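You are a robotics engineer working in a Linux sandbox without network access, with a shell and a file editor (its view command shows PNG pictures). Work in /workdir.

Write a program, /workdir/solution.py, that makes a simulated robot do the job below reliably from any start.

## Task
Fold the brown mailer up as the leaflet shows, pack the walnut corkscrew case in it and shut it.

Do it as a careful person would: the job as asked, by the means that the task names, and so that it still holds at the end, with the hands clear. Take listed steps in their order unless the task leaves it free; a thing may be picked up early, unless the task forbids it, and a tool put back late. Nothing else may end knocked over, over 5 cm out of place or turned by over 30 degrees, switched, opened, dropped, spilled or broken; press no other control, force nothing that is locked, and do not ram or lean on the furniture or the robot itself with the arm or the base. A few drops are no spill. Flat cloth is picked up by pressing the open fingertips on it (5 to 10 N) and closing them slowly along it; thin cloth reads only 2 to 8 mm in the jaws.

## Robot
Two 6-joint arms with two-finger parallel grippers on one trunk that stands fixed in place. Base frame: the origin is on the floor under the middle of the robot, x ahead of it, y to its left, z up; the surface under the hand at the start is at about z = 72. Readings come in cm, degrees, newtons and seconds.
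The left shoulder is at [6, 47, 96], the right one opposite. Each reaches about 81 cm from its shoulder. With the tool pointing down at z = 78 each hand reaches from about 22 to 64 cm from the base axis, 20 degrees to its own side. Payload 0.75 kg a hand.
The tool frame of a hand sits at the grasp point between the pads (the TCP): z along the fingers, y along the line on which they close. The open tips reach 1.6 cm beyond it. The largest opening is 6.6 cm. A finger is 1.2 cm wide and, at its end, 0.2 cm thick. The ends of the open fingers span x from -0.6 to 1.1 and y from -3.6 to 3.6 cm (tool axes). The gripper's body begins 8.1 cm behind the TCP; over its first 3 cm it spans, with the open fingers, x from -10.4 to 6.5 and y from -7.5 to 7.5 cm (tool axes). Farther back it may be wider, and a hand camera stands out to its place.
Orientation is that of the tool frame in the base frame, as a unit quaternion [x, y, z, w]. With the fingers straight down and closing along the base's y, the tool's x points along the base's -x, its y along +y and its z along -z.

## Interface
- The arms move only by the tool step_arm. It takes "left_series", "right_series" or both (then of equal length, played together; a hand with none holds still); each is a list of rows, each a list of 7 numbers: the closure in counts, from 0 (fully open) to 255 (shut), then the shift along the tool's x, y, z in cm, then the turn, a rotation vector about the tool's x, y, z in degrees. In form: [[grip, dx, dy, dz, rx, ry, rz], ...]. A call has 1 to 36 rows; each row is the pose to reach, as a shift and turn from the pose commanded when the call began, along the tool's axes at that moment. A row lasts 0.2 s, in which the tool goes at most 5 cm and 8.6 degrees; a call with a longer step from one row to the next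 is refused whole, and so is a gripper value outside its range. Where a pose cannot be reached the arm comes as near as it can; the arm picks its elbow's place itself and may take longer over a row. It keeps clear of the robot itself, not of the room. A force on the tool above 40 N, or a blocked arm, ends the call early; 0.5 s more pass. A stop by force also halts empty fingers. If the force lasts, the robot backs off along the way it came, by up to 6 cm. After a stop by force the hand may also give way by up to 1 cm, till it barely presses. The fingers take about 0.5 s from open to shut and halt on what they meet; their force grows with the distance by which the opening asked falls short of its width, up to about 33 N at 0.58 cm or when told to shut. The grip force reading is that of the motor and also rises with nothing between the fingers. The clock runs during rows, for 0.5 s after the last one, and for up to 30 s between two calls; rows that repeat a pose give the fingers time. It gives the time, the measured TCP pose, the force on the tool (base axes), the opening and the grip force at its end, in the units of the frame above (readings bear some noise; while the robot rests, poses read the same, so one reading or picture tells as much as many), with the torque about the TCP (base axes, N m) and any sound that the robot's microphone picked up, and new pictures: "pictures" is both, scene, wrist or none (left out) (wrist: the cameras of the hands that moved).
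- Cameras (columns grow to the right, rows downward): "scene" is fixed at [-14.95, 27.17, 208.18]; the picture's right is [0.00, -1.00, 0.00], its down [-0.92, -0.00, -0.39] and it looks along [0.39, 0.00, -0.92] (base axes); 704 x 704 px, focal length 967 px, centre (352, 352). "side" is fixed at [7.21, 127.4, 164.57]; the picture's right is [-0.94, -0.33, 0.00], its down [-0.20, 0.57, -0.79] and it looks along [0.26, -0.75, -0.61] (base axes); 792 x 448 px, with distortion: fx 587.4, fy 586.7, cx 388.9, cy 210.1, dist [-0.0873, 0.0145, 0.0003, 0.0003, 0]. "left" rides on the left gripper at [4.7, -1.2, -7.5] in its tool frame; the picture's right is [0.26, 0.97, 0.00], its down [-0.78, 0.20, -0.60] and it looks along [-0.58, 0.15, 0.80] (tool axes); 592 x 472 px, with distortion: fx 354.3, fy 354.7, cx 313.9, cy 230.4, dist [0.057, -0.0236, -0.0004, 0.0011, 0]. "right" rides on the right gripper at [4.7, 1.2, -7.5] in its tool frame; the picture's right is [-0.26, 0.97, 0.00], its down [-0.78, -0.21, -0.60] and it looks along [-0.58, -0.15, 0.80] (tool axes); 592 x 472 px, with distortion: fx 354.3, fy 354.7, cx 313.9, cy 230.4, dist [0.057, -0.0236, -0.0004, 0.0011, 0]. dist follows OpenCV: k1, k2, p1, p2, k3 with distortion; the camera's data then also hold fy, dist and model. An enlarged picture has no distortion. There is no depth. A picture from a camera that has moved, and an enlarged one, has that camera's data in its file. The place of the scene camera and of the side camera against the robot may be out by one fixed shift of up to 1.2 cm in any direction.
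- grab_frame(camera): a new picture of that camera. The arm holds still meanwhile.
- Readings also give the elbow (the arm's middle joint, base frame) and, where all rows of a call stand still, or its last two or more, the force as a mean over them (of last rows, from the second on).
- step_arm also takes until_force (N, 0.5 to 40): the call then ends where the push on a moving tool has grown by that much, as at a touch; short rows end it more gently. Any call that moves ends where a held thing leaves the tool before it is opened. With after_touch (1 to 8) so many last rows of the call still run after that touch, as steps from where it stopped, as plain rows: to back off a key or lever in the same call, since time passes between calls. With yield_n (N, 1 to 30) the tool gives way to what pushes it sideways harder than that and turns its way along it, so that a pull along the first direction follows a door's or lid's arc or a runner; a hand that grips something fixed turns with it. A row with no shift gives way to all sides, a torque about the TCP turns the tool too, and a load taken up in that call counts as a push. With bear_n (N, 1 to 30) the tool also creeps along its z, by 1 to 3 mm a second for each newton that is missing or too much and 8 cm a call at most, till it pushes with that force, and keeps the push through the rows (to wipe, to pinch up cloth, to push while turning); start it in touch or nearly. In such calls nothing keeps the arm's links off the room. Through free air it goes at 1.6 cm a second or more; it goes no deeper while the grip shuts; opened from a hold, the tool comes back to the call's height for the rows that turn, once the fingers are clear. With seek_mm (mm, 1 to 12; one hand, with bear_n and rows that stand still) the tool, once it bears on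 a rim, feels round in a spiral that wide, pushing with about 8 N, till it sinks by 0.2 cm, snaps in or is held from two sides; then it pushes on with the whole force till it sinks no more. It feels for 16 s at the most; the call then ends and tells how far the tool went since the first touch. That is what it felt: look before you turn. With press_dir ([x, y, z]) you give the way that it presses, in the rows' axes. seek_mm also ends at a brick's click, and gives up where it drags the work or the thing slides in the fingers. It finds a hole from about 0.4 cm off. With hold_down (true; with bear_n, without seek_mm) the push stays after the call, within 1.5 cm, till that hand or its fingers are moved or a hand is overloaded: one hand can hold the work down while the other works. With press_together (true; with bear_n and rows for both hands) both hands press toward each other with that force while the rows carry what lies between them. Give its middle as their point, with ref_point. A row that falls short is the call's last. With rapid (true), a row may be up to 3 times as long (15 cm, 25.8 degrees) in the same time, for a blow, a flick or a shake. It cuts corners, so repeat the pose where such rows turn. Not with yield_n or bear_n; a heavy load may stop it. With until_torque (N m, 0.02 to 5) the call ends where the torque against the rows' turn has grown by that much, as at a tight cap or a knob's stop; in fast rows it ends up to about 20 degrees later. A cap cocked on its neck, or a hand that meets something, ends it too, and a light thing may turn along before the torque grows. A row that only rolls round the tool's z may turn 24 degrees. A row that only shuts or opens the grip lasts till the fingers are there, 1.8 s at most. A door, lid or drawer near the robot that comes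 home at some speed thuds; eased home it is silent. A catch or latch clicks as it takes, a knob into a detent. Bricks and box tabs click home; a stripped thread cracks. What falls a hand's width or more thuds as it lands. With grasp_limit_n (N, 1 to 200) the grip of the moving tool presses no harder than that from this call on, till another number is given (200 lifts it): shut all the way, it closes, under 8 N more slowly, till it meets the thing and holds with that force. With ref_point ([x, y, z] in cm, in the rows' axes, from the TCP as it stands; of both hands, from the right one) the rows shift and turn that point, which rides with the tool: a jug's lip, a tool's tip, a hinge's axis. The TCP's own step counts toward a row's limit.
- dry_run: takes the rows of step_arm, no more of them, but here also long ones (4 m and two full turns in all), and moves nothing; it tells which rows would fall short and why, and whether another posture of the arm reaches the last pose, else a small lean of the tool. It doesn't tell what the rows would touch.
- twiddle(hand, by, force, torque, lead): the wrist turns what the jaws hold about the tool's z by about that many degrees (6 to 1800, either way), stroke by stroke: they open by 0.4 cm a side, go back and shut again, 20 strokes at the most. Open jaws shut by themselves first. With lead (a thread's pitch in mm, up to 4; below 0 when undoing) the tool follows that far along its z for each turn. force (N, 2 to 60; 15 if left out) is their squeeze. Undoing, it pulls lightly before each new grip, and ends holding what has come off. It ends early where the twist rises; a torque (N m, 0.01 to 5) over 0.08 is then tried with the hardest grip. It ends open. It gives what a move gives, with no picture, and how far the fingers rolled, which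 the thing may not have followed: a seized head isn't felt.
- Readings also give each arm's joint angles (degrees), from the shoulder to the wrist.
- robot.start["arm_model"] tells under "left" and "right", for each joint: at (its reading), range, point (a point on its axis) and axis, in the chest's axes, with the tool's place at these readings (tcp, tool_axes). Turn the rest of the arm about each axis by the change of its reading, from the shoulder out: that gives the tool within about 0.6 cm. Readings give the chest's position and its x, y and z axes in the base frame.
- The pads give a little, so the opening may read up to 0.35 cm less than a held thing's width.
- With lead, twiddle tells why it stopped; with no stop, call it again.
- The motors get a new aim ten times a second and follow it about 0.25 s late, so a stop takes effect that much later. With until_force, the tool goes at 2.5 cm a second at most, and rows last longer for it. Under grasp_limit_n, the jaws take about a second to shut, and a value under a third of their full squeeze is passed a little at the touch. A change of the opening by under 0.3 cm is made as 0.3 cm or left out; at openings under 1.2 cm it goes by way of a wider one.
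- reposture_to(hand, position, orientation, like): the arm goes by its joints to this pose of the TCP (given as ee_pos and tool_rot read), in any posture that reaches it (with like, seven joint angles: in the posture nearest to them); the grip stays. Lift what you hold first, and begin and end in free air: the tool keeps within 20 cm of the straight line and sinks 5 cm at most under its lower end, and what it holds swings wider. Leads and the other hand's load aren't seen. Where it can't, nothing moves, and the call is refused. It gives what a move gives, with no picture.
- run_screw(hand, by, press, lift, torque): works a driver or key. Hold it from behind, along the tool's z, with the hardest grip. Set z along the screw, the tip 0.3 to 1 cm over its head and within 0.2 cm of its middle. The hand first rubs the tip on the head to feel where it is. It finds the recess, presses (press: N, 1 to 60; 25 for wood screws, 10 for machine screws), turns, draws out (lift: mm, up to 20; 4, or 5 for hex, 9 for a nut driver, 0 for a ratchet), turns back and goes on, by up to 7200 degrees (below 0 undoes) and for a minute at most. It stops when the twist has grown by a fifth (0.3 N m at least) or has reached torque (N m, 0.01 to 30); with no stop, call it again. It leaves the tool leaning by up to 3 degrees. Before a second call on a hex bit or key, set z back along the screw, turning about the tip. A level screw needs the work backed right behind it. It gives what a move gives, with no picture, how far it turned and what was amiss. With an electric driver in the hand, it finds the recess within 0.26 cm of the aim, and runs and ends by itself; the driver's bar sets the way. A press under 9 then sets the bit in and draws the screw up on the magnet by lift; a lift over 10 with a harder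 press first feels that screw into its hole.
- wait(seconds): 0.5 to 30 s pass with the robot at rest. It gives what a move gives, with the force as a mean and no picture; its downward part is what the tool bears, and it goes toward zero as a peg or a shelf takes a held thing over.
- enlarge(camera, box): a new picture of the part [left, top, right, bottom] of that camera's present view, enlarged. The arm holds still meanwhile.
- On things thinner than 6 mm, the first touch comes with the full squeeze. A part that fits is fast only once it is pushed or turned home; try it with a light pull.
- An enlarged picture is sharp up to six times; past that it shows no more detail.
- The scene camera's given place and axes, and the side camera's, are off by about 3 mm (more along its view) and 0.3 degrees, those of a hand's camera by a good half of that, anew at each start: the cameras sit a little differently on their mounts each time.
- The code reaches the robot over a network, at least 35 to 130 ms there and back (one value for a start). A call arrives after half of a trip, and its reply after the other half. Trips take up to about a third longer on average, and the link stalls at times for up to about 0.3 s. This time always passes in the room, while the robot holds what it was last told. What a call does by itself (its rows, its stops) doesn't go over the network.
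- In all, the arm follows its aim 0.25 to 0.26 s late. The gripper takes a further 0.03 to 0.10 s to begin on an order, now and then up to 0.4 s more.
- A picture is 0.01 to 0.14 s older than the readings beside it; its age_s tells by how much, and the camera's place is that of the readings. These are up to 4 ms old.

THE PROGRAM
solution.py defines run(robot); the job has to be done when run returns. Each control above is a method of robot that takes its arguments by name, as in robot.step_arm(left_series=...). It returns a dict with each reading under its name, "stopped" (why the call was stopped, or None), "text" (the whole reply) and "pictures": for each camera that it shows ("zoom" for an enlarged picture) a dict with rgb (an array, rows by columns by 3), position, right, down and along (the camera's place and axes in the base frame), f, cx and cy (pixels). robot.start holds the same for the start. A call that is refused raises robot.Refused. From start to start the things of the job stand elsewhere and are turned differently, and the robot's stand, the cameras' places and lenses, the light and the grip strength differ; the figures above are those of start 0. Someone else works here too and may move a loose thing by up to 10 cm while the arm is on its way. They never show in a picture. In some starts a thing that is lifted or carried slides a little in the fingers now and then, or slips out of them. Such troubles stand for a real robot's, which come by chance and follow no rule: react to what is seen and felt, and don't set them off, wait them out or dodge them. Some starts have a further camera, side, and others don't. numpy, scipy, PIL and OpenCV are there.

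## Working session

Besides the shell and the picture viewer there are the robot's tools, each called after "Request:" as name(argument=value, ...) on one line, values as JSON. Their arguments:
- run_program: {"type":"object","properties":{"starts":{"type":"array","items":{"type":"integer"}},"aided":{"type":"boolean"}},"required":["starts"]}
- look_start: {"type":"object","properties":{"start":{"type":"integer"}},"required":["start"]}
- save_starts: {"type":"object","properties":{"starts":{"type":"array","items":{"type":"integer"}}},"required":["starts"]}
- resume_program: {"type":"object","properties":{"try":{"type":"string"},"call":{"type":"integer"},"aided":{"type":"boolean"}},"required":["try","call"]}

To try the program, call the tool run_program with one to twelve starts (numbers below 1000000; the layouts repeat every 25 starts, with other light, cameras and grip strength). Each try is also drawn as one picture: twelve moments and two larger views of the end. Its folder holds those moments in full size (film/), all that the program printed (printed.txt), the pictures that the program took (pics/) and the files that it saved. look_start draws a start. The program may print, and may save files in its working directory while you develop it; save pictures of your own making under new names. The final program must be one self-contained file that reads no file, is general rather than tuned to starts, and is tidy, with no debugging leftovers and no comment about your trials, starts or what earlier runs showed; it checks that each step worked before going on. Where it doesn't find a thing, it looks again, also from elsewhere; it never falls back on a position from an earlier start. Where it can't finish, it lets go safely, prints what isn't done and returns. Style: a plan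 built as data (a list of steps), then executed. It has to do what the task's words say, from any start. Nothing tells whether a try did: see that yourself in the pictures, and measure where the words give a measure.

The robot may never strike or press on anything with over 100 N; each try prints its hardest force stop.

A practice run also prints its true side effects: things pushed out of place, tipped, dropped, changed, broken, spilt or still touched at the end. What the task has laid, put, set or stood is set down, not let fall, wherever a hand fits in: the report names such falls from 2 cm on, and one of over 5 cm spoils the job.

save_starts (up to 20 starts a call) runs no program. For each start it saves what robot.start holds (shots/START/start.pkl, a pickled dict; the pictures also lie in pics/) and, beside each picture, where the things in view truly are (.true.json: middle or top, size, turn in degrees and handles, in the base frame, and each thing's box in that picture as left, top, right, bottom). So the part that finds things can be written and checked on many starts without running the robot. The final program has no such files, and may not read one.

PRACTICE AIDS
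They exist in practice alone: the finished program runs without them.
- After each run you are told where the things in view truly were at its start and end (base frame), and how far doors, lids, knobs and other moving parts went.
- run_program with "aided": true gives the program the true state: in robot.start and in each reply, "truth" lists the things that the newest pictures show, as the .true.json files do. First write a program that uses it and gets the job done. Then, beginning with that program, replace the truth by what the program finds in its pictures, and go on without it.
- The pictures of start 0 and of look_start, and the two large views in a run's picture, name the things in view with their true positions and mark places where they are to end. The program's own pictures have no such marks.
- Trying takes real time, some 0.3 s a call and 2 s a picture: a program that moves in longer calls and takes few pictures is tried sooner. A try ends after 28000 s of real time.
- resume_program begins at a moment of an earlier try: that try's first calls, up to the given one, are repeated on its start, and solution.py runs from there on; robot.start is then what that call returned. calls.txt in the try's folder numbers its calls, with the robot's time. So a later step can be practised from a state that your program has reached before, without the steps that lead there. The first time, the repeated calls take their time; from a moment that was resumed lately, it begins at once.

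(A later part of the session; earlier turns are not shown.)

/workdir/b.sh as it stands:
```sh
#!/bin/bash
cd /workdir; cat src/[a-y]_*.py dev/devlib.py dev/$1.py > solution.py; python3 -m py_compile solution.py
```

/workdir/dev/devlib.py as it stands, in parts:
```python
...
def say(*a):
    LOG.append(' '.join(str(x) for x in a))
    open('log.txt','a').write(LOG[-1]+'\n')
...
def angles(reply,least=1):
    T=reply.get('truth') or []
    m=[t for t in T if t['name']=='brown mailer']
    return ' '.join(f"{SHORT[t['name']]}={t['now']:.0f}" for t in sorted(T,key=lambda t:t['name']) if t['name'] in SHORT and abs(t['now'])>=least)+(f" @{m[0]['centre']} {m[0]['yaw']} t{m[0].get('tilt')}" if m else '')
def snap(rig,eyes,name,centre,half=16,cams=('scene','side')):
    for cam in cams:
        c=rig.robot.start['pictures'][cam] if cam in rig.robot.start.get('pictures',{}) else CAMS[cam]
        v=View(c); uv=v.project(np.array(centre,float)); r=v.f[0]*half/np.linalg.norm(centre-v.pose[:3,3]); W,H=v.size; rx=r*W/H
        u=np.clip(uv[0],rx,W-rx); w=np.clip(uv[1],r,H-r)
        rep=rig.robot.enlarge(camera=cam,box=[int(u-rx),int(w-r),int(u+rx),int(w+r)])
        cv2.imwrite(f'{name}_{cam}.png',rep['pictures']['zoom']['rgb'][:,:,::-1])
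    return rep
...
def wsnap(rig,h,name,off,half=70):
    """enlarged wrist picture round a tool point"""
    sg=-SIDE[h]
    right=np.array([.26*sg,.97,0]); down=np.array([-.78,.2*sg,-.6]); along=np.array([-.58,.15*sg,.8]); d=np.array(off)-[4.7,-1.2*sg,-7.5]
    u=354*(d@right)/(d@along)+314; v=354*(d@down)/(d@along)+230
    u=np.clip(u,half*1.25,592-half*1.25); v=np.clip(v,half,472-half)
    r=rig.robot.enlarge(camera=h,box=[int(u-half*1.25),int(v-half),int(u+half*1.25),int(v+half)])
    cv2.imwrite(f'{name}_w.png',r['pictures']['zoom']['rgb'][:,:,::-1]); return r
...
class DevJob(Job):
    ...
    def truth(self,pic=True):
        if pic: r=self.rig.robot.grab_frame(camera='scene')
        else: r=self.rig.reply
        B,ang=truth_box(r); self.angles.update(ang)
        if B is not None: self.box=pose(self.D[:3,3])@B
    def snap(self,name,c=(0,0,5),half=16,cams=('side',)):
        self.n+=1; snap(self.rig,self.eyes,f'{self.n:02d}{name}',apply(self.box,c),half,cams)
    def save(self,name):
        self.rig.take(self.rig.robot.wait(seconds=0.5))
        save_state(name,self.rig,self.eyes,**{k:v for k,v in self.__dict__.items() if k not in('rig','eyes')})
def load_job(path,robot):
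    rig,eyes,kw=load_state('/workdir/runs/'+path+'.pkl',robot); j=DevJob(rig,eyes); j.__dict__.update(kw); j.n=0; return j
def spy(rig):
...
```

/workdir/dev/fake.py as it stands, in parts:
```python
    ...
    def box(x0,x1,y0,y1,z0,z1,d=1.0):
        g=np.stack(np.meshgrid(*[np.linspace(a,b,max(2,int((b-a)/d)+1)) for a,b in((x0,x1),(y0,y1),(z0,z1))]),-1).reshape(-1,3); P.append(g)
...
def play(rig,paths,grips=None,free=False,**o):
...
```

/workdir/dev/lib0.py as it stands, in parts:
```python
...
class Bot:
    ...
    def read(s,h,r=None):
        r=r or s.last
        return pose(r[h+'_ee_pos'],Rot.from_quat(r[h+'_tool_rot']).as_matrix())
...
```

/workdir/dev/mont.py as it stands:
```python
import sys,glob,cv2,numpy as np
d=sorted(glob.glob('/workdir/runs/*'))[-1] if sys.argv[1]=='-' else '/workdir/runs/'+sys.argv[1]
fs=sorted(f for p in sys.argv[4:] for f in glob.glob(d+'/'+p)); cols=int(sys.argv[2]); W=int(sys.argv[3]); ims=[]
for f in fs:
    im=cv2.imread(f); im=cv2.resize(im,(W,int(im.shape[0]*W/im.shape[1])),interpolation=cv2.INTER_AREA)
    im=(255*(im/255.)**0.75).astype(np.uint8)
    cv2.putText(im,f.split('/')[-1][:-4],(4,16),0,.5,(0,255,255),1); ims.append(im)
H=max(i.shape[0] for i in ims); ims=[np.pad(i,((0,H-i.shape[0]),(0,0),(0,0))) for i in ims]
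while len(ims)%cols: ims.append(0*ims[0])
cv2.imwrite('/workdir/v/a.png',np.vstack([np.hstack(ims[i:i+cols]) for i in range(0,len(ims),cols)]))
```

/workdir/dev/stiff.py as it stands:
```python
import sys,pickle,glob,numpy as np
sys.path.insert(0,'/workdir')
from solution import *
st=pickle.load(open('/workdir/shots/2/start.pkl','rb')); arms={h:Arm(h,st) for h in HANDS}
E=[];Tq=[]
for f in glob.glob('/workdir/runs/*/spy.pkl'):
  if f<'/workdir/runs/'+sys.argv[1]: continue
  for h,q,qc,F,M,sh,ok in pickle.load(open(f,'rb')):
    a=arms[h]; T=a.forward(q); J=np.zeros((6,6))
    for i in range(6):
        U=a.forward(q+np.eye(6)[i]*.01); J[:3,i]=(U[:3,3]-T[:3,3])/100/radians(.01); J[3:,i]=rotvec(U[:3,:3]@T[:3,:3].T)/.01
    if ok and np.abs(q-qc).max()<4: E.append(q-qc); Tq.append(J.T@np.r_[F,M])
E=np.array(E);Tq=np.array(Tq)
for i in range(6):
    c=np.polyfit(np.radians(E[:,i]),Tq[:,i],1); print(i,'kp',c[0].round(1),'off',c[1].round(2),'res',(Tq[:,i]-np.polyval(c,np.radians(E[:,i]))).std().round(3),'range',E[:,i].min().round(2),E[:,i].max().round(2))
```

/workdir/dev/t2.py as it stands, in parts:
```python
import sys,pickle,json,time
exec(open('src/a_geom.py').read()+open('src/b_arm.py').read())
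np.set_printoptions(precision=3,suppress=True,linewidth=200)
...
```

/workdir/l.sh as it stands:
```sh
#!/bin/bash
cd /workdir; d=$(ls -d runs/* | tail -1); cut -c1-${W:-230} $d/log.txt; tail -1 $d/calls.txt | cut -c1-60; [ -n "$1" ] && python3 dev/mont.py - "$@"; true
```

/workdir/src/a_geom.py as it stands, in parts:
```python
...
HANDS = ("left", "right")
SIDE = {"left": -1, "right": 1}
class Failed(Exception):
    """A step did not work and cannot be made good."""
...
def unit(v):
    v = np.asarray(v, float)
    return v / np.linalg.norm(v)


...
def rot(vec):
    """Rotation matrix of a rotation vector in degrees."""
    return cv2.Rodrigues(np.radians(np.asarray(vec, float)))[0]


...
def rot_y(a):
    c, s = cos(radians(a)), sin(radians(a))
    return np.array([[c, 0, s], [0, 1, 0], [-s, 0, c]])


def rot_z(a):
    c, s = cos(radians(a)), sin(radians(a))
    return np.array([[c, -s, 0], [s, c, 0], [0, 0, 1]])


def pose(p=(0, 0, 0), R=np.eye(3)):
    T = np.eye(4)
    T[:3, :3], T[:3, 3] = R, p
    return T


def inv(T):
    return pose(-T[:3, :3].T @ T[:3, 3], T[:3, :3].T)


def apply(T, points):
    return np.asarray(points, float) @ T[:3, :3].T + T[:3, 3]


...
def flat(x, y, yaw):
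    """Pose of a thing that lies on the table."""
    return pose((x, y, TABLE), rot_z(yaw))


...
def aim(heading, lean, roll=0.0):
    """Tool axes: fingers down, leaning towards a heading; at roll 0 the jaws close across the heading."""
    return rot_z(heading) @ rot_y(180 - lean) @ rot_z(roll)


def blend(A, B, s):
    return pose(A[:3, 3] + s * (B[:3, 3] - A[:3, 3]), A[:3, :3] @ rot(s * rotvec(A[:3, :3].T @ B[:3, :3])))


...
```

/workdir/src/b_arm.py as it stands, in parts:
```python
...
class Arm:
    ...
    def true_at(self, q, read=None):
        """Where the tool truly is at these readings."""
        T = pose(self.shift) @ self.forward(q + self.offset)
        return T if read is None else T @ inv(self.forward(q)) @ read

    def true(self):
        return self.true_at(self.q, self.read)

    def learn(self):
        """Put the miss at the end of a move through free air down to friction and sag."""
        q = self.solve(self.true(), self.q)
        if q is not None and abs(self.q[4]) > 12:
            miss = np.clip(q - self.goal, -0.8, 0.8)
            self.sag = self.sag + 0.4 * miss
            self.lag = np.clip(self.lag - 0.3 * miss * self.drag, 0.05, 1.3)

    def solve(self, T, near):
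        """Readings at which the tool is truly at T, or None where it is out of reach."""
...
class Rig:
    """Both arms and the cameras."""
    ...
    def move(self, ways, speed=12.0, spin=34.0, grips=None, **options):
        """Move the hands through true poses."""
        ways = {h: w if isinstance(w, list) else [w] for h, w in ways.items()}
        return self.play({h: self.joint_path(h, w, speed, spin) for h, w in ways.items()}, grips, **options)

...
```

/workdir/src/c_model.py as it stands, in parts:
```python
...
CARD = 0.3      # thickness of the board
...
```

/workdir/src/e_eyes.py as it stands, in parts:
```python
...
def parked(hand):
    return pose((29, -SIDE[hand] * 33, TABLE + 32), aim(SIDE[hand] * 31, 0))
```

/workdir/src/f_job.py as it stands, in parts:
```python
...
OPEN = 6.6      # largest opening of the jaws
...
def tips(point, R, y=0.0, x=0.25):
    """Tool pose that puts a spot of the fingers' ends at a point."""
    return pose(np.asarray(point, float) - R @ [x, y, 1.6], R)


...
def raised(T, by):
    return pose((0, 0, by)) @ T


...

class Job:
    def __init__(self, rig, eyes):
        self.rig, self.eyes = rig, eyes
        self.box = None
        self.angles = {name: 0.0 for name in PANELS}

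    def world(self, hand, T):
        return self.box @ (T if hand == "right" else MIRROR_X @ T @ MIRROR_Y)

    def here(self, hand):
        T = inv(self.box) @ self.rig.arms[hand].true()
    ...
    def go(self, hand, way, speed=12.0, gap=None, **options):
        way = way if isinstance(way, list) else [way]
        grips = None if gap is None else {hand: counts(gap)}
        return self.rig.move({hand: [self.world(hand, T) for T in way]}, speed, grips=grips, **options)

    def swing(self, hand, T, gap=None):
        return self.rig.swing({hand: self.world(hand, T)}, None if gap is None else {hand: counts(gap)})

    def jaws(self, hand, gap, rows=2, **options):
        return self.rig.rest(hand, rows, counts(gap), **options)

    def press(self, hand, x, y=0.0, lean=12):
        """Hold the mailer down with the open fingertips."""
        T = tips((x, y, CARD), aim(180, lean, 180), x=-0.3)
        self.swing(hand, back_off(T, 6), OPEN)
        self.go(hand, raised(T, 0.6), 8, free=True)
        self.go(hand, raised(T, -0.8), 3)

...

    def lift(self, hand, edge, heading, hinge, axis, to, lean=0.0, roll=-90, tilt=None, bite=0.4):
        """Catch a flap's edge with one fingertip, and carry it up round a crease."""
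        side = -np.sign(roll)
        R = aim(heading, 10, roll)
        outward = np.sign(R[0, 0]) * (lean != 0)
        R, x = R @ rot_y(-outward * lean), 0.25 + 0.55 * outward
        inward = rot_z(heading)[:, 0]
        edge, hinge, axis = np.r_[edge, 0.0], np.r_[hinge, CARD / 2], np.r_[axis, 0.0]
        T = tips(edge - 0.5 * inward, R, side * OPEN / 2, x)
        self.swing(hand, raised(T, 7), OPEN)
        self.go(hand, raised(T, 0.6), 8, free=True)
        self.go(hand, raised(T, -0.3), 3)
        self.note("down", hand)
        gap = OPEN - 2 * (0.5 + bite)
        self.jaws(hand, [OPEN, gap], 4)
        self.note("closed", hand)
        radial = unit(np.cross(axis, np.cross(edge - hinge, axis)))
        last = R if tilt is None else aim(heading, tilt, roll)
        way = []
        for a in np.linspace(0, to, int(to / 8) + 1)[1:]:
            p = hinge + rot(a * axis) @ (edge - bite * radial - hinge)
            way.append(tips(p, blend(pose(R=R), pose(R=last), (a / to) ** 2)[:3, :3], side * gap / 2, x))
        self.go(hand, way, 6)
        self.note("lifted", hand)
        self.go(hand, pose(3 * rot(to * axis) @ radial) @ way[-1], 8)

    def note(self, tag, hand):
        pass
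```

```bash
cd /workdir; cat >> dev/stiff.py <<'E'
np.set_printoptions(precision=2,suppress=True,linewidth=200)
for e,t in zip(E,Tq): print(e,t)
E
python3 dev/stiff.py 016 | tail -18
```

```text
4 kp 34.8 off 0.18 res 1.904 range -0.18 1.21
5 kp 2.8 off 0.0 res 0.098 range -0.75 1.16
[-0.08 -0.18  0.59 -0.55 -0.18 -0.38] [-0.24  0.56  3.84  0.27  2.74  0.02]
[-0.15  1.8  -1.56 -0.7   1.21  0.44] [ 0.22  0.85 -2.95  0.09 -2.03  0.13]
[-0.14 -0.74 -0.8   0.09  0.4  -0.71] [-0.18 -1.73 -1.51 -0.14 -0.22 -0.12]
[-0.28 -0.85  0.09 -0.11  0.8   0.14] [ 0.36 -0.34  2.64 -0.14  1.73 -0.08]
[-0.18 -1.68  0.02 -0.23  1.15  0.07] [ 0.19 -5.79  2.12 -0.02  2.79 -0.15]
[ 0.61 -0.48 -1.17 -0.26  0.38  1.16] [ 0.49 -3.99 -5.15  0.45 -1.63 -0.  ]
[-0.08 -1.78  0.22  0.09 -0.07  0.19] [ 0.09 -5.14  1.5   0.34  1.94  0.11]
[-0.5  -1.95  0.52  0.09  0.29 -0.75] [-0.58 -5.67  2.81  0.05  2.86 -0.03]
[ 0.27 -0.63 -0.9  -0.33  0.55  0.27] [ 0.15 -4.8  -4.12  0.24 -0.9  -0.12]
[ 0.83 -1.59  0.04  0.05  0.2   0.88] [ 1.1  -5.23  1.59  0.28  1.98  0.01]
[-0.18 -0.63 -0.8   0.13  0.55 -0.11] [-0.33 -4.62 -4.2   0.17 -0.98 -0.1 ]
[-0.96 -0.54 -0.99  0.37  0.06 -0.26] [-1.15 -3.9  -5.07  0.16 -1.78  0.06]
[ 0.17 -1.48 -0.18 -0.07 -0.17  0.87] [ 0.37 -3.45  0.4   0.23  0.89  0.05]
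[ 0.17 -2.26 -0.16 -0.28  1.19  0.56] [-0.42 -8.98  0.86  0.31  2.9   0.04]
[ 0.17 -0.27 -0.7   0.3  -0.16  0.56] [-0.2  -2.03 -3.24  0.45 -1.54  0.23]
[ 0.08  0.77 -0.4   0.22 -0.14 -0.51] [-0.5   0.98 -2.89  0.13 -2.14  0.1 ]
```

```bash
cd /workdir; python3 - <<'E'
s=open('src/b_arm.py').read()
s=s.replace('''    def learn(self):''','''    def give(self, T, point):
        """How far a point of the tool yields for each newton, as a matrix."""
        q = self.solve(T, self.goal)
        if q is None:
            raise Failed(f"the {self.hand} hand cannot reach {np.round(T[:3, 3], 1)}")
        own = apply(inv(T), point)
        J = np.stack([apply(self.true_at(q + 0.01 * e), own) - point for e in np.eye(6)], 1) / radians(0.01)
        return J / (100 * np.array([70, 300, 260, 20, 40, 15])) @ J.T

    def learn(self):''')
open('src/b_arm.py','w').write(s)
s=open('src/f_job.py').read()
i=s.index('    def lift(self'); k=s.index('    def note(')
s=s[:i]+'''    def poke(self, hand, point):
        """Pose in the base frame of the shut fingertips at a point, leaning no more than the reach needs."""
        arm = self.rig.arms[hand]
        ray = (point - arm.shoulder) * [1, 1, 0]
        lean = degrees(np.arcsin(np.clip((np.linalg.norm(ray) - 55) / 21.6, 0, 0.75)))
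        return tips(point, rot(lean * np.cross(unit(ray), [0, 0, 1])) @ aim(0, 0))

    def drag(self, goal, spots):
        """Slide the flat blank to a pose under fingertips that press on it."""
        rig = self.rig
        far = max(np.linalg.norm(apply(goal, (*p, 0)) - apply(self.box, (*p, 0))) for p in spots.values())
        poses = [blend(self.box, goal, s) for s in np.linspace(0, 1, int(far / 1.2) + 2)]
        ways = {h: [self.poke(h, apply(B, (*p, CARD))) for B in poses] for h, p in spots.items()}
        rig.swing({h: raised(w[0], 6) for h, w in ways.items()}, {h: 255 for h in ways})
        rig.move({h: raised(w[0], 0.6) for h, w in ways.items()}, 8, free=True)
        rig.move({h: [raised(T, -0.4) for T in w] for h, w in ways.items()}, 7)
        behind = {h: pose((w[-1][:3, 3] - rig.arms[h].true()[:3, 3]) * [1, 1, 0]) for h, w in ways.items()}
        rig.move({h: behind[h] @ raised(w[-1], -0.4) for h, w in ways.items()}, 4)
        rig.move({h: [raised(rig.arms[h].true(), z) for z in (-0.2, 1, 6)] for h in ways}, 7)
        self.box = goal

    def loaded(self, hand, T, point, force):
        """The pose to ask for so that a point of the tool, held where it is at T, pushes with a force."""
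        flip = np.diag([SIDE[hand], 1, 1])
        axes = self.box[:3, :3] @ flip
        give = self.rig.arms[hand].give(self.world(hand, T), apply(self.box, flip @ point))
        return pose(axes.T @ give @ axes @ force) @ T

    def lift(self, hand, edge, heading, hinge, axis, to, lean=0.0, roll=-90, tilt=None, push=3.0, short=0.15):
        """Catch a flap's edge with one fingertip, and carry it up round a crease."""
        side = -np.sign(roll)
        R = aim(heading, 10, roll)
        outward = np.sign(R[0, 0]) * (lean != 0)
        R, x = R @ rot_y(-outward * lean), 0.25 + 0.55 * outward
        inward = rot_z(heading)[:, 0]
        edge, hinge, axis = np.r_[edge, 0.0], np.r_[hinge, CARD / 2], np.r_[axis, 0.0]
        T = tips(edge - 0.45 * inward, R, side * OPEN / 2, x)
        self.swing(hand, raised(T, 7), OPEN)
        self.go(hand, raised(T, 0.6), 8, free=True)
        self.go(hand, raised(T, -0.3), 3)
        self.note("down", hand, side * OPEN / 2)
        gap = 4.2
        radial = unit(np.cross(axis, np.cross(edge - hinge, axis)))
        last = R if tilt is None else aim(heading, tilt, roll)
        way = []
        for a in np.linspace(0, to, int(to / 8) + 1):
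            p = hinge + rot(a * axis) @ (edge - short * radial - hinge)
            U = tips(p, blend(pose(R=R), pose(R=last), (a / to) ** 2)[:3, :3], side * gap / 2, x)
            way.append(self.loaded(hand, U, p, push * rot(a * axis) @ inward))
        self.jaws(hand, [OPEN, gap], 4)
        self.note("closed", hand, side * gap / 2)
        self.go(hand, raised(way[0], -0.1), 1.5)
        self.note("pushed", hand, side * gap / 2)
        self.go(hand, way[1:], 6)
        self.note("lifted", hand, side * gap / 2)
        self.go(hand, pose(3 * rot(to * axis) @ radial) @ way[-1], 8)

'''+s[k:]
open('src/f_job.py','w').write(s)
E
cat > dev/e8.py <<'E'
def run(robot):
    j=load_job('014_start2/s1',robot); rig=j.rig; spy(rig); j.truth()
    j.drag(flat(35.5,6,-90),{'left':(-11.5,0),'right':(11.5,0)}); j.note('dragged')
    rig.swing({h:parked(h) for h in HANDS}); j.truth(); j.save('s2')
    j.press('left',7,0); j.note('press','left'); j.truth()
    j.lift('right',(4.5,-9.95),90,(0,-5.15),(-1,0),108,roll=90,lean=8); j.note('off'); j.snap('front')
    j.truth(); say(j.angles['front'])
    j.swing('right',pose((14,5,18),aim(150,10)))
    j.lift('right',(9.2,18.78),-110,(0,5.15),(1,0),90,lean=33,roll=90,tilt=-20,short=.3,push=2); j.note('off'); j.snap('lid')
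    j.truth(); j.note('end')
    j.save('s3')
E
./b.sh e8; python3 dev/fake.py
```

```text
dragged r q [55. 42. 76.  2. 60. 55.] {'hh': 7.8, 'low': 7.8, 'plat': 9.4, 'q5': 38.1, 'dq': 6.3}
press l q [ 45.  38. 103.  15.  33. 114.] {'hh': 11.3, 'low': 7.1, 'plat': 12.9, 'q5': 33.4, 'dq': 6.9}
down r q [ 68.  47.  82.  -7.  40. 164.] {'hh': 3.0, 'low': 8.1, 'plat': 3.7, 'q5': 39.7, 'dq': 9.0}
closed r q [ 68.  47.  82.  -7.  40. 164.] {'hh': 3.0, 'low': 8.1, 'plat': 3.7, 'q5': 39.7, 'dq': 0.0}
pushed r q [ 67.  47.  82.  -7.  40. 163.] {'hh': 2.5, 'low': 8.1, 'plat': 4.0, 'q5': 39.6, 'dq': 0.4}
lifted r q [ 63.  45.  75.  -5.  47. 157.] {'hh': 2.2, 'low': 8.9, 'plat': 4.5, 'q5': 40.4, 'dq': 1.0}
off r q [ 62.  43.  74.  -4.  51. 155.] {'hh': 3.1, 'low': 13.8, 'plat': 9.0, 'q5': 49.1, 'dq': 2.1}
down r q [ 37.  62.  57.  40.  43. -54.] {'hh': 4.8, 'low': 3.4, 'plat': 9.9, 'q5': 42.6, 'dq': 8.9}
closed r q [ 37.  62.  57.  40.  43. -54.] {'hh': 12.9, 'low': 3.4, 'plat': 28.1, 'q5': 42.6, 'dq': 0.0}
pushed r q [ 37.  61.  58.  40.  42. -54.] {'hh': 12.1, 'low': 3.3, 'plat': 27.4, 'q5': 41.7, 'dq': 0.3}
lifted r q [ 62.  45.  60. -19.  72.  -2.] {'hh': 2.1, 'low': 4.3, 'plat': 13.2, 'q5': 42.2, 'dq': 3.8}
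off r q [ 62.  43.  58. -18.  76.  -4.] {'hh': 2.2, 'low': 20.5, 'plat': 13.7, 'q5': 73.8, 'dq': 2.1}
end r q [ 62.  43.  58. -18.  76.  -4.] {'hh': 99.0, 'low': 99.0, 'plat': 99.0, 'q5': 99.0, 'dq': 0.0}
```

Request:
resume_program(try="014_start2", call=40, aided=true)

```text
start 2: the program ran to its end; ended at 118 s after 33 calls; force stops 0; side effects: mailer is still touched; picture: runs/017_start2/film.png
truly, at the start (base frame, cm): brown mailer middle [29.2, 1.5, 72.1], turned -78.0 degrees; walnut corkscrew case middle [58.2, -10.7, 73.4], turned 57.0 degrees; brown mailer inside top [29.6, 1.6, 72.3], turned -78.0 degrees; brown mailer right inner wall middle [32.7, -14.8, 72.1], turned to 0.0 degrees (shut 90.0, open 0.0); brown mailer right wall top middle [32.1, -12.2, 72.1], turned to 0.0 degrees (shut 90.0, open 0.0); brown mailer left lid wing middle [42.0, 13.9, 72.1], turned to 0.0 degrees (shut 90.0, open 0.0); brown mailer left back ear middle [34.2, 13.5, 72.1], turned to 0.0 degrees (shut 90.0, open 0.0); brown mailer right outer wall middle [31.6, -9.5, 72.1], turned to -0.0 degrees (shut 90.0, open 0.0); brown mailer right back ear middle [38.7, -7.4, 72.1], turned to 0.0 degrees (shut 90.0, open 0.0); brown mailer lid middle [43.8, 4.6, 72.1], turned to -0.0 degrees (shut 90.0, open 0.0); brown mailer back wall middle [36.6, 3.1, 72.1], turned to -0.0 degrees (shut 90.0, open 0.0); brown mailer tuck flap middle [50.7, 6.1, 72.1], turned to 0.0 degrees (shut 90.0, open 0.0); brown mailer left outer wall middle [26.9, 12.5, 72.1], turned to -0.0 degrees (shut 90.0, open 0.0); brown mailer right front ear middle [24.2, -10.5, 72.1], turned to -0.0 degrees (shut 90.0, open 0.0); brown mailer right lid wing middle [45.9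, -4.5, 72.1], turned to 0.0 degrees (shut 90.0, open 0.0); brown mailer left wall top middle [26.3, 15.2, 72.1], turned to -0.0 degrees (shut 90.0, open 0.0)
truly, at the end (base frame, cm): brown mailer middle [35.2, 5.8, 72.1], turned -88.0 degrees; walnut corkscrew case middle [58.2, -10.7, 73.4], turned 57.0 degrees; brown mailer inside top [35.6, 5.9, 72.3], turned -88.0 degrees; brown mailer left outer wall middle [34.8, 17.1, 72.2], turned to 0.1 degrees (shut 90.0, open 0.0); brown mailer left wall top middle [34.7, 19.8, 72.2], turned to 0.4 degrees (shut 90.0, open 0.0); brown mailer left front ear middle [27.4, 16.3, 72.2], turned to 0.1 degrees (shut 90.0, open 0.0); brown mailer left back ear middle [42.2, 16.8, 72.2], turned to 0.1 degrees (shut 90.0, open 0.0); brown mailer left inner wall middle [34.6, 22.5, 72.2], turned to -0.0 degrees (shut 90.0, open 0.0); brown mailer front wall middle [27.7, 5.6, 72.2], turned to 0.1 degrees (shut 90.0, open 0.0); brown mailer back wall middle [42.8, 6.1, 72.2], turned to 0.1 degrees (shut 90.0, open 0.0); brown mailer left lid wing middle [49.9, 15.8, 72.2], turned to 0.1 degrees (shut 90.0, open 0.0); brown mailer lid middle [50.1, 6.4, 72.2], turned to 0.8 degrees (shut 90.0, open 0.0); brown mailer right outer wall middle [35.6, -5.4, 72.2], turned to 0.1 degrees (shut 90.0, open 0.0); brown mailer right back ear middle [43.0, -4.6, 72.2], turned to 0.3 degrees (shut 90.0, open 0.0); brown mailer right wall top middle [35.7, -8.1, 72.2], turned to 0.4 degrees (shut 90.0, open 0.0); brown mailer right inner wall middle [35.8, -10.8, 72.2], turned to 0.0 degrees (shut 90.0, open 0.0)
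truly, parts that move: brown mailer right inner wall turns from 90 (shut) to 0 (open) degrees: 0 at the start, 0 to 0 on the way, 0 at the end; brown mailer right wall top turns from 90 (shut) to 0 (open) degrees: 0 at the start, 0 to 0.5 on the way, 0.4 at the end; brown mailer left lid wing turns from 90 (shut) to 0 (open) degrees: 0 at the start, 0 to 0.1 on the way, 0.1 at the end; brown mailer left back ear turns from 90 (shut) to 0 (open) degrees: 0 at the start, 0 to 0.1 on the way, 0.1 at the end; brown mailer right outer wall turns from 90 (shut) to 0 (open) degrees: -0 at the start, -0 to 0.2 on the way, 0.1 at the end; brown mailer right back ear turns from 90 (shut) to 0 (open) degrees: 0 at the start, 0 to 0.3 on the way, 0.3 at the end; brown mailer lid turns from 90 (shut) to 0 (open) degrees: -0 at the start, -0 to 0.8 on the way, 0.8 at the end; brown mailer back wall turns from 90 (shut) to 0 (open) degrees: -0 at the start, -0 to 0.1 on the way, 0.1 at the end
```

```bash
cd /workdir; ./l.sh 2 600 '*_side.png'; grep -n wait $(ls -d runs/* | tail -1)/calls.txt
```

```text
73s dragged r tip [11.75 -0.01  5.2 ] miss [ 0.38 -0.17 -1.01] gap 0.0 F [-1.  1. -8.]  @[34.7, 6.3, 72.2] -88.0 t0  
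saved s2 t 77.0
84s press l tip [-6.2   0.04  0.34] miss [0.27 0.04 0.73] gap 6.6 F [-11.  -9.  21.]  @[34.9, 6.2, 72.1] -88.0 t0  
91s down r tip [  3.89 -10.4    0.08] miss [-0.07  0.01  0.31] gap 6.57 F [13. -7. 10.]  @[34.9, 6.1, 72.1] -88.0 t0  
92s closed r tip [ 3.51 -9.55  0.1 ] miss [-0.47 -0.32  0.13] gap 4.27 F [ 2. -3.  5.]  @[35.2, 6.1, 72.1] -87.0 t0  
94s pushed r tip [ 3.59 -9.42  0.11] miss [-0.74 -0.9   0.01] gap 4.28 F [-7.  1.  1.]  @[35.3, 6.1, 72.1] -87.0 t0  
97s lifted r tip [ 4.12 -4.51  4.3 ] miss [ 0.1  -0.09  0.03] gap 4.25 F [14. -8.  2.]  @[35.4, 6.1, 72.1] -86.0 t0  
98s off r tip [ 4.45 -1.78  6.46] miss [ 0.42 -0.26 -1.05] gap 4.25 F [-0.  0. -7.]  @[35.4, 6.1, 72.1] -86.0 t0  
0.1
107s down r tip [ 8.85 19.64  0.27] miss [-0.1   0.23  0.26] gap 6.6 F [  8. -12.   7.]  @[35.4, 6.1, 72.1] -86.0 t0  
109s closed r tip [ 8.79 18.9   0.43] miss [0.24 0.61 0.22] gap 4.22 F [ 10. -16.   6.]  @[35.4, 6.0, 72.1] -86.0 t0  
110s pushed r tip [ 8.76 18.89  0.32] miss [0.82 1.18 0.21] gap 4.23 F [-2. 10. -4.]  @[35.4, 6.0, 72.1] -86.0 t0  
115s lifted r tip [ 8.45  4.85 13.05] miss [ 0.01 -0.3  -0.09] gap 4.2 F [ 16. -10.   1.]  @[35.2, 5.9, 72.1] -88.0 t0  
116s off r tip [ 7.85  3.03 14.69] miss [ 0.07 -0.28 -0.75] gap 4.2 F [-1.  2. -7.]  @[35.2, 5.8, 72.1] -88.0 t0  
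116s end r tip [ 7.45  3.51 14.69] miss [ 0.08 -0.28 -0.75] gap 4.2 F [-1.  2. -7.]  @[35.2, 5.8, 72.1] -88.0 t0  
saved s3 t 117.7
73 117.7 s wait
40:40 63.1 s wait
49:49 77.0 s wait
73:73 117.7 s wait
```

View /workdir/v/a.png

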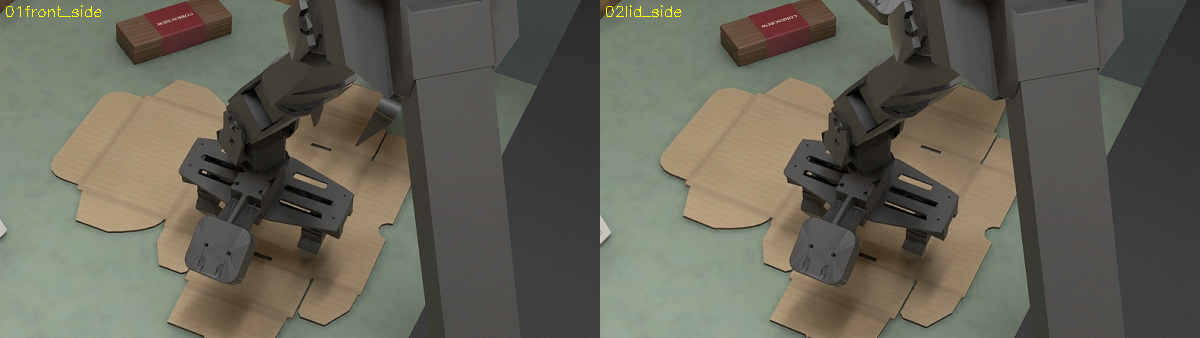

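```bash
cd /workdir; python3 - <<'E'
s=open('src/f_job.py').read()
s=s.replace("""        self.go(hand, way[1:], 6)
""","""        if self.slow:
            for k, T in enumerate(way[1:6]):
                self.go(hand, T, 6); self.note(f"k{k}", hand, side * gap / 2)
                if k < 3: wsnap(self.rig, hand, f"{heading}_{k}", [.25, side * gap / 2, 1.6], 100)
            way = way[5:]
        self.go(hand, way[1:], 6)
""").replace("""        self.note("pushed", hand, side * gap / 2)
""","""        self.note("pushed", hand, side * gap / 2)
        if self.slow: wsnap(self.rig, hand, f"{heading}_", [.25, side * gap / 2, 1.6], 100)
""").replace("class Job:\n","class Job:\n    slow = False\n").replace("def press(self, hand, x, y=0.0, lean=12):","def press(self, hand, x, y=0.0, lean=12, depth=0.8):").replace("raised(T, -0.8), 3)","raised(T, -depth), 3)")
open('src/f_job.py','w').write(s)
E
cat > dev/e8.py <<'E'
def run(robot):
    j=load_job('017_start2/s2',robot); rig=j.rig; spy(rig); j.truth(); j.slow=True
    j.press('left',7,0,depth=1.2); j.note('press','left'); j.truth()
    j.lift('right',(4.5,-9.95),90,(0,-5.15),(-1,0),108,roll=90,lean=8,push=5); j.note('off')
    j.truth(); say(j.angles['front'])
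    j.swing('right',pose((14,5,18),aim(150,10)))
    j.lift('right',(9.2,18.78),-110,(0,5.15),(1,0),90,lean=33,roll=90,tilt=-20,short=.3,push=3); j.note('off')
    j.truth(); j.note('end')
    j.save('s3')
E
./b.sh e8
```

```text
(no output)
```

Request:
resume_program(try="017_start2", call=49, aided=true)

```text
start 2: the program crashed; ended at 110 s after 24 calls; force stops 0; side effects: mailer is still touched; picture: runs/018_start2/film.png
truly, at the start (base frame, cm): brown mailer middle [29.2, 1.5, 72.1], turned -78.0 degrees; walnut corkscrew case middle [58.2, -10.7, 73.4], turned 57.0 degrees; brown mailer inside top [29.6, 1.6, 72.3], turned -78.0 degrees; brown mailer right inner wall middle [32.7, -14.8, 72.1], turned to 0.0 degrees (shut 90.0, open 0.0); brown mailer right wall top middle [32.1, -12.2, 72.1], turned to 0.0 degrees (shut 90.0, open 0.0); brown mailer left lid wing middle [42.0, 13.9, 72.1], turned to 0.0 degrees (shut 90.0, open 0.0); brown mailer left back ear middle [34.2, 13.5, 72.1], turned to 0.0 degrees (shut 90.0, open 0.0); brown mailer right outer wall middle [31.6, -9.5, 72.1], turned to -0.0 degrees (shut 90.0, open 0.0); brown mailer right back ear middle [38.7, -7.4, 72.1], turned to 0.0 degrees (shut 90.0, open 0.0); brown mailer lid middle [43.8, 4.6, 72.1], turned to -0.0 degrees (shut 90.0, open 0.0); brown mailer back wall middle [36.6, 3.1, 72.1], turned to -0.0 degrees (shut 90.0, open 0.0); brown mailer tuck flap middle [50.7, 6.1, 72.1], turned to 0.0 degrees (shut 90.0, open 0.0); brown mailer left outer wall middle [26.9, 12.5, 72.1], turned to -0.0 degrees (shut 90.0, open 0.0); brown mailer right front ear middle [24.2, -10.5, 72.1], turned to -0.0 degrees (shut 90.0, open 0.0); brown mailer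 right lid wing middle [45.9, -4.5, 72.1], turned to 0.0 degrees (shut 90.0, open 0.0); brown mailer left wall top middle [26.3, 15.2, 72.1], turned to -0.0 degrees (shut 90.0, open 0.0)
truly, at the end (base frame, cm): brown mailer middle [35.8, 6.2, 72.1], turned -84.0 degrees; walnut corkscrew case middle [58.2, -10.7, 73.4], turned 57.0 degrees; brown mailer inside top [36.2, 6.2, 72.3], turned -84.0 degrees; brown mailer left outer wall middle [34.6, 17.4, 72.2], turned to 0.1 degrees (shut 90.0, open 0.0); brown mailer left wall top middle [34.3, 20.1, 72.2], turned to 0.4 degrees (shut 90.0, open 0.0); brown mailer left front ear middle [27.3, 16.0, 72.2], turned to 0.1 degrees (shut 90.0, open 0.0); brown mailer left back ear middle [42.1, 17.6, 72.2], turned to 0.1 degrees (shut 90.0, open 0.0); brown mailer right lid wing middle [51.8, -1.5, 72.2], turned to 0.2 degrees (shut 90.0, open 0.0); brown mailer front wall middle [28.4, 5.4, 72.2], turned to 0.5 degrees (shut 90.0, open 0.0); brown mailer left inner wall middle [34.0, 22.7, 72.2], turned to -0.0 degrees (shut 90.0, open 0.0); brown mailer back wall middle [43.4, 7.0, 72.2], turned to 0.0 degrees (shut 90.0, open 0.0); brown mailer lid middle [50.7, 7.8, 72.2], turned to -0.0 degrees (shut 90.0, open 0.0); brown mailer right back ear middle [44.4, -3.7, 72.2], turned to 0.4 degrees (shut 90.0, open 0.0); brown mailer tuck flap middle [57.7, 8.5, 72.2], turned to -0.0 degrees (shut 90.0, open 0.0); brown mailer left lid wing middle [49.8, 17.2, 72.2], turned to 0.1 degrees (shut 90.0, open 0.0); brown mailer right outer wall middle [37.0, -5.0, 72.2], turned to 0.4 degrees (shut 90.0, open 0.0)
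truly, parts that move: brown mailer right inner wall turns from 90 (shut) to 0 (open) degrees: 0 at the start, 0 to 0 on the way, 0 at the end; brown mailer right wall top turns from 90 (shut) to 0 (open) degrees: 0 at the start, 0 to 0.5 on the way, 0.4 at the end; brown mailer left lid wing turns from 90 (shut) to 0 (open) degrees: 0 at the start, 0 to 0.1 on the way, 0.1 at the end; brown mailer left back ear turns from 90 (shut) to 0 (open) degrees: 0 at the start, 0 to 0.1 on the way, 0.1 at the end; brown mailer right outer wall turns from 90 (shut) to 0 (open) degrees: -0 at the start, -0 to 0.4 on the way, 0.4 at the end; brown mailer right back ear turns from 90 (shut) to 0 (open) degrees: 0 at the start, 0 to 0.4 on the way, 0.4 at the end; brown mailer lid turns from 90 (shut) to 0 (open) degrees: -0 at the start, -0 to -0 on the way, -0 at the end; brown mailer back wall turns from 90 (shut) to 0 (open) degrees: -0 at the start, -0 to 0.1 on the way, 0 at the end
Traceback (most recent call last):
  File "solution.py", line 793, in run
    j.lift('right',(9.2,18.78),-110,(0,5.15),(1,0),90,lean=33,roll=90,tilt=-20,short=.3,push=3); j.note('off')
    ~~~~~~^^^^^^^^^^^^^^^^^^^^^^^^^^^^^^^^^^^^^^^^^^^^^^^^^^^^^^^^^^^^^^^^^^^^^^^^^^^^^^^^^^^^^
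  File "solution.py", line 679, in lift
    self.go(hand, raised(T, 0.6), 8, free=True)
    ~~~~~~~^^^^^^^^^^^^^^^^^^^^^^^^^^^^^^^^^^^^
  File "solution.py", line 622, in go
    return self.rig.move({hand: [self.world(hand, T) for T in way]}, speed, grips=grips, **options)
           ~~~~~~~~~~~~~^^^^^^^^^^^^^^^^^^^^^^^^^^^^^^^^^^^^^^^^^^^^^^^^^^^^^^^^^^^^^^^^^^^^^^^^^^^
  File "solution.py", line 249, in move
    return self.play({h: self.joint_path(h, w, speed, spin) for h, w in ways.items()}, grips, **options)
                         ~~~~~~~~~~~~~~~^^^^^^^^^^^^^^^^^^^
  File "solution.py", line 205, in joint_path
    raise Failed(f"the {hand} hand cannot reach {np.round(B[:3, 3], 1)}")
<run_path>.Failed: the right hand cannot reach [53.3 -1.  74.9]
```

```bash
cd /workdir; ./l.sh 4 330 '*_w.png'
```

```text
84s press l tip [-6.07  0.03  0.36] miss [0.39 0.03 1.15] gap 6.6 F [-13.  -8.  26.]  @[34.8, 6.2, 72.1] -88.0 t0  
92s down r tip [  3.98 -10.38   0.08] miss [-0.01  0.03  0.32] gap 6.6 F [10. -5. 13.]  @[34.9, 6.1, 72.1] -88.0 t0  
93s closed r tip [ 3.71 -9.47  0.09] miss [-0.25 -0.24  0.13] gap 4.21 F [10. -5.  7.]  @[35.2, 6.1, 72.1] -87.0 t0  
95s pushed r tip [ 4.07 -8.7   0.16] miss [-0.5  -1.04 -0.02] gap 4.22 F [11. -8.  4.]  @[35.7, 6.2, 72.1] -84.0 t0  
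96s k0 r tip [ 4.6  -8.64  0.07] miss [-0.04 -0.96 -0.82] gap 4.2 F [-13.   3.  -5.]  @[35.8, 6.3, 72.1] -84.0 t0  
97s k1 r tip [ 4.97 -8.06  0.58] miss [ 0.3  -0.42 -0.88] gap 4.17 F [-13.   6.  -8.]  @[35.8, 6.2, 72.1] -84.0 t0  
98s k2 r tip [ 5.11 -7.76  1.1 ] miss [ 0.42 -0.23 -0.89] gap 4.17 F [-13.   7.  -8.]  @[35.8, 6.2, 72.1] -84.0 t0  
99s k3 r tip [ 5.18 -7.61  1.6 ] miss [ 0.46 -0.21 -0.9 ] gap 4.17 F [-7.  4. -7.]  @[35.8, 6.2, 72.1] -84.0 t0  
100s k4 r tip [ 5.06 -7.42  2.06] miss [ 0.34 -0.22 -0.89] gap 4.17 F [-0. -1. -7.]  @[35.8, 6.2, 72.1] -84.0 t0  
102s lifted r tip [ 4.13 -4.84  4.15] miss [ 0.05 -0.05  0.16] gap 4.17 F [13. -7.  2.]  @[35.8, 6.2, 72.1] -84.0 t0  
103s off r tip [ 4.39 -2.1   6.23] miss [ 0.31 -0.21 -1.01] gap 4.17 F [-1. -0. -7.]  @[35.8, 6.2, 72.1] -84.0 t0  
0.5
73 110.0 s step_arm
```

View /workdir/v/a.png

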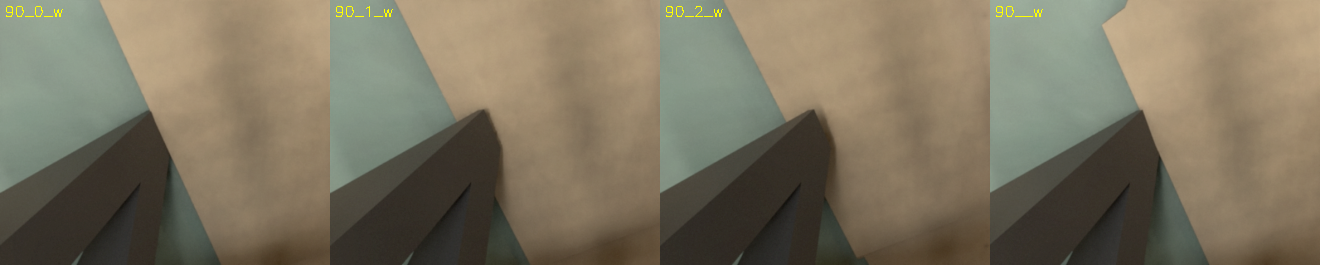

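```bash
cd /workdir; cat > dev/e9.py <<'E'
def run(robot):
    rig=Rig(robot); rng=np.random.default_rng(1); D=[]
    rig.swing({h:parked(h) for h in HANDS})
    for x,y,z,lean in ((30,25,84,0),(36,14,80,0),(48,13,84,25),(35,15,95,10),(30,14,82,45),(40,16,86,75)):
        P={h:pose((x,-SIDE[h]*y,z),aim(SIDE[h]*(50 if lean<40 else 90),lean)) for h in HANDS}
        rig.swing(P)
        q0={h:rig.arms[h].goal.copy() for h in HANDS}
        for k in range(6):
            d=rng.choice([-1,1],6)*2.0 if k%2==0 else -d
            rig.play({h:[rig.arms[h].goal+(q0[h]+d*.5-rig.arms[h].goal)*s for s in (.33,.66,1)] for h in HANDS})
            for h in HANDS:
                a=rig.arms[h]; q=a.solve(a.true(),a.q); D.append((h,q,a.goal+a.lag*a.drag-a.sag,a.drag.copy(),k))
    pickle.dump(D,open('fric.pkl','wb'))
E
./b.sh e9
```

```text
(no output)
```

Request:
run_program(starts=[2,18])

```text
start 2: the program ran to its end; ended at 59 s after 43 calls; force stops 0; side effects: none; picture: runs/019_start2/film.png
truly, at the start (base frame, cm): brown mailer middle [29.2, 1.5, 72.1], turned -78.0 degrees; walnut corkscrew case middle [58.2, -10.7, 73.4], turned 57.0 degrees; brown mailer inside top [29.6, 1.6, 72.3], turned -78.0 degrees; brown mailer right inner wall middle [32.7, -14.8, 72.1], turned to 0.0 degrees (shut 90.0, open 0.0); brown mailer right wall top middle [32.1, -12.2, 72.1], turned to 0.0 degrees (shut 90.0, open 0.0); brown mailer left lid wing middle [42.0, 13.9, 72.1], turned to 0.0 degrees (shut 90.0, open 0.0); brown mailer left back ear middle [34.2, 13.5, 72.1], turned to 0.0 degrees (shut 90.0, open 0.0); brown mailer right outer wall middle [31.6, -9.5, 72.1], turned to -0.0 degrees (shut 90.0, open 0.0); brown mailer right back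 ear middle [38.7, -7.4, 72.1], turned to 0.0 degrees (shut 90.0, open 0.0); brown mailer lid middle [43.8, 4.6, 72.1], turned to -0.0 degrees (shut 90.0, open 0.0); brown mailer back wall middle [36.6, 3.1, 72.1], turned to -0.0 degrees (shut 90.0, open 0.0); brown mailer tuck flap middle [50.7, 6.1, 72.1], turned to 0.0 degrees (shut 90.0, open 0.0); brown mailer left outer wall middle [26.9, 12.5, 72.1], turned to -0.0 degrees (shut 90.0, open 0.0); brown mailer right front ear middle [24.2, -10.5, 72.1], turned to -0.0 degrees (shut 90.0, open 0.0); brown mailer right lid wing middle [45.9, -4.5, 72.1], turned to 0.0 degrees (shut 90.0, open 0.0); brown mailer left wall top middle [26.3, 15.2, 72.1], turned to -0.0 degrees (shut 90.0, open 0.0)
truly, at the end (base frame, cm): brown mailer middle [29.2, 1.5, 72.1], turned -78.0 degrees; walnut corkscrew case middle [58.2, -10.7, 73.4], turned 57.0 degrees; brown mailer inside top [29.6, 1.6, 72.3], turned -78.0 degrees; brown mailer left lid wing middle [42.0, 13.9, 72.1], turned to 0.0 degrees (shut 90.0, open 0.0); brown mailer right inner wall middle [32.7, -14.8, 72.1], turned to 0.0 degrees (shut 90.0, open 0.0); brown mailer right back ear middle [38.7, -7.4, 72.1], turned to 0.0 degrees (shut 90.0, open 0.0); brown mailer right wall top middle [32.1, -12.2, 72.1], turned to 0.0 degrees (shut 90.0, open 0.0); brown mailer left back ear middle [34.2, 13.5, 72.1], turned to 0.0 degrees (shut 90.0, open 0.0); brown mailer right outer wall middle [31.6, -9.5, 72.1], turned to -0.0 degrees (shut 90.0, open 0.0); brown mailer right lid wing middle [45.9, -4.5, 72.1], turned to 0.0 degrees (shut 90.0, open 0.0); brown mailer lid middle [43.8, 4.6, 72.1], turned to -0.0 degrees (shut 90.0, open 0.0); brown mailer back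 wall middle [36.6, 3.1, 72.1], turned to -0.0 degrees (shut 90.0, open 0.0); brown mailer tuck flap middle [50.7, 6.1, 72.1], turned to 0.0 degrees (shut 90.0, open 0.0); brown mailer left outer wall middle [26.9, 12.5, 72.1], turned to -0.0 degrees (shut 90.0, open 0.0); brown mailer left wall top middle [26.3, 15.2, 72.1], turned to -0.0 degrees (shut 90.0, open 0.0); brown mailer left inner wall middle [25.7, 17.8, 72.1], turned to 0.0 degrees (shut 90.0, open 0.0)
truly, parts that move: brown mailer right inner wall turns from 90 (shut) to 0 (open) degrees: 0 at the start, 0 to 0 on the way, 0 at the end; brown mailer right wall top turns from 90 (shut) to 0 (open) degrees: 0 at the start, 0 to 0 on the way, 0 at the end; brown mailer left lid wing turns from 90 (shut) to 0 (open) degrees: 0 at the start, 0 to 0 on the way, 0 at the end; brown mailer left back ear turns from 90 (shut) to 0 (open) degrees: 0 at the start, 0 to 0 on the way, 0 at the end; brown mailer right outer wall turns from 90 (shut) to 0 (open) degrees: -0 at the start, -0 to -0 on the way, -0 at the end; brown mailer right back ear turns from 90 (shut) to 0 (open) degrees: 0 at the start, 0 to 0 on the way, 0 at the end; brown mailer lid turns from 90 (shut) to 0 (open) degrees: -0 at the start, -0 to -0 on the way, -0 at the end; brown mailer back wall turns from 90 (shut) to 0 (open) degrees: -0 at the start, -0 to -0 on the way, -0 at the end

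start 18: the program ran to its end; ended at 57 s after 43 calls; force stops 0; side effects: none; picture: runs/019_start18/film.png
truly, at the start (base frame, cm): brown mailer middle [34.6, 10.1, 72.1], turned -90.0 degrees; walnut corkscrew case middle [54.7, -15.9, 73.4], turned -177.0 degrees; brown mailer inside top [35.0, 10.1, 72.3], turned -90.0 degrees; brown mailer left outer wall middle [34.5, 21.4, 72.1], turned to -0.0 degrees (shut 90.0, open 0.0); brown mailer left wall top middle [34.5, 24.1, 72.1], turned to -0.0 degrees (shut 90.0, open 0.0); brown mailer left back ear middle [42.0, 20.9, 72.1], turned to 0.0 degrees (shut 90.0, open 0.0); brown mailer left inner wall middle [34.5, 26.8, 72.1], turned to 0.0 degrees (shut 90.0, open 0.0); brown mailer left front ear middle [27.1, 20.8, 72.1], turned to -0.0 degrees (shut 90.0, open 0.0); brown mailer back wall middle [42.2, 10.2, 72.1], turned to -0.0 degrees (shut 90.0, open 0.0); brown mailer left lid wing middle [49.6, 19.6, 72.1], turned to 0.0 degrees (shut 90.0, open 0.0); brown mailer front wall middle [27.1, 10.1, 72.1], turned to 0.0 degrees (shut 90.0, open 0.0); brown mailer lid middle [49.5, 10.2, 72.1], turned to -0.0 degrees (shut 90.0, open 0.0); brown mailer right inner wall middle [34.7, -6.5, 72.1], turned to 0.0 degrees (shut 90.0, open 0.0); brown mailer right wall top middle [34.7, -3.8, 72.1], turned to 0.0 degrees (shut 90.0, open 0.0); brown mailer right back ear middle [42.1, -0.5, 72.1], turned to 0.0 degrees (shut 90.0, open 0.0); brown mailer right outer wall middle [34.7, -1.1, 72.1], turned to -0.0 degrees (shut 90.0, open 0.0)
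truly, at the end (base frame, cm): brown mailer middle [34.6, 10.1, 72.1], turned -90.0 degrees; walnut corkscrew case middle [54.7, -15.9, 73.4], turned -177.0 degrees; brown mailer inside top [35.0, 10.1, 72.3], turned -90.0 degrees; brown mailer left back ear middle [42.0, 20.9, 72.1], turned to 0.0 degrees (shut 90.0, open 0.0); brown mailer back wall middle [42.2, 10.2, 72.1], turned to -0.0 degrees (shut 90.0, open 0.0); brown mailer left outer wall middle [34.5, 21.4, 72.1], turned to -0.0 degrees (shut 90.0, open 0.0); brown mailer left lid wing middle [49.6, 19.6, 72.1], turned to 0.0 degrees (shut 90.0, open 0.0); brown mailer lid middle [49.5, 10.2, 72.1], turned to -0.0 degrees (shut 90.0, open 0.0); brown mailer left wall top middle [34.5, 24.1, 72.1], turned to -0.0 degrees (shut 90.0, open 0.0); brown mailer left inner wall middle [34.5, 26.8, 72.1], turned to 0.0 degrees (shut 90.0, open 0.0); brown mailer right inner wall middle [34.7, -6.5, 72.1], turned to 0.0 degrees (shut 90.0, open 0.0); brown mailer left front ear middle [27.1, 20.8, 72.1], turned to -0.0 degrees (shut 90.0, open 0.0); brown mailer front wall middle [27.1, 10.1, 72.1], turned to 0.0 degrees (shut 90.0, open 0.0); brown mailer right wall top middle [34.7, -3.8, 72.1], turned to 0.0 degrees (shut 90.0, open 0.0); brown mailer right back ear middle [42.1, -0.5, 72.1], turned to 0.0 degrees (shut 90.0, open 0.0); brown mailer tuck flap middle [56.6, 10.2, 72.1], turned to 0.0 degrees (shut 90.0, open 0.0)
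truly, parts that move: brown mailer left outer wall turns from 90 (shut) to 0 (open) degrees: -0 at the start, -0 to -0 on the way, -0 at the end; brown mailer left wall top turns from 90 (shut) to 0 (open) degrees: -0 at the start, -0 to -0 on the way, -0 at the end; brown mailer left back ear turns from 90 (shut) to 0 (open) degrees: 0 at the start, 0 to 0 on the way, 0 at the end; brown mailer left inner wall turns from 90 (shut) to 0 (open) degrees: 0 at the start, 0 to 0 on the way, 0 at the end; brown mailer left front ear turns from 90 (shut) to 0 (open) degrees: -0 at the start, -0 to -0 on the way, -0 at the end; brown mailer back wall turns from 90 (shut) to 0 (open) degrees: -0 at the start, -0 to -0 on the way, -0 at the end; brown mailer left lid wing turns from 90 (shut) to 0 (open) degrees: 0 at the start, 0 to 0 on the way, 0 at the end; brown mailer front wall turns from 90 (shut) to 0 (open) degrees: 0 at the start, 0 to 0 on the way, 0 at the end
```

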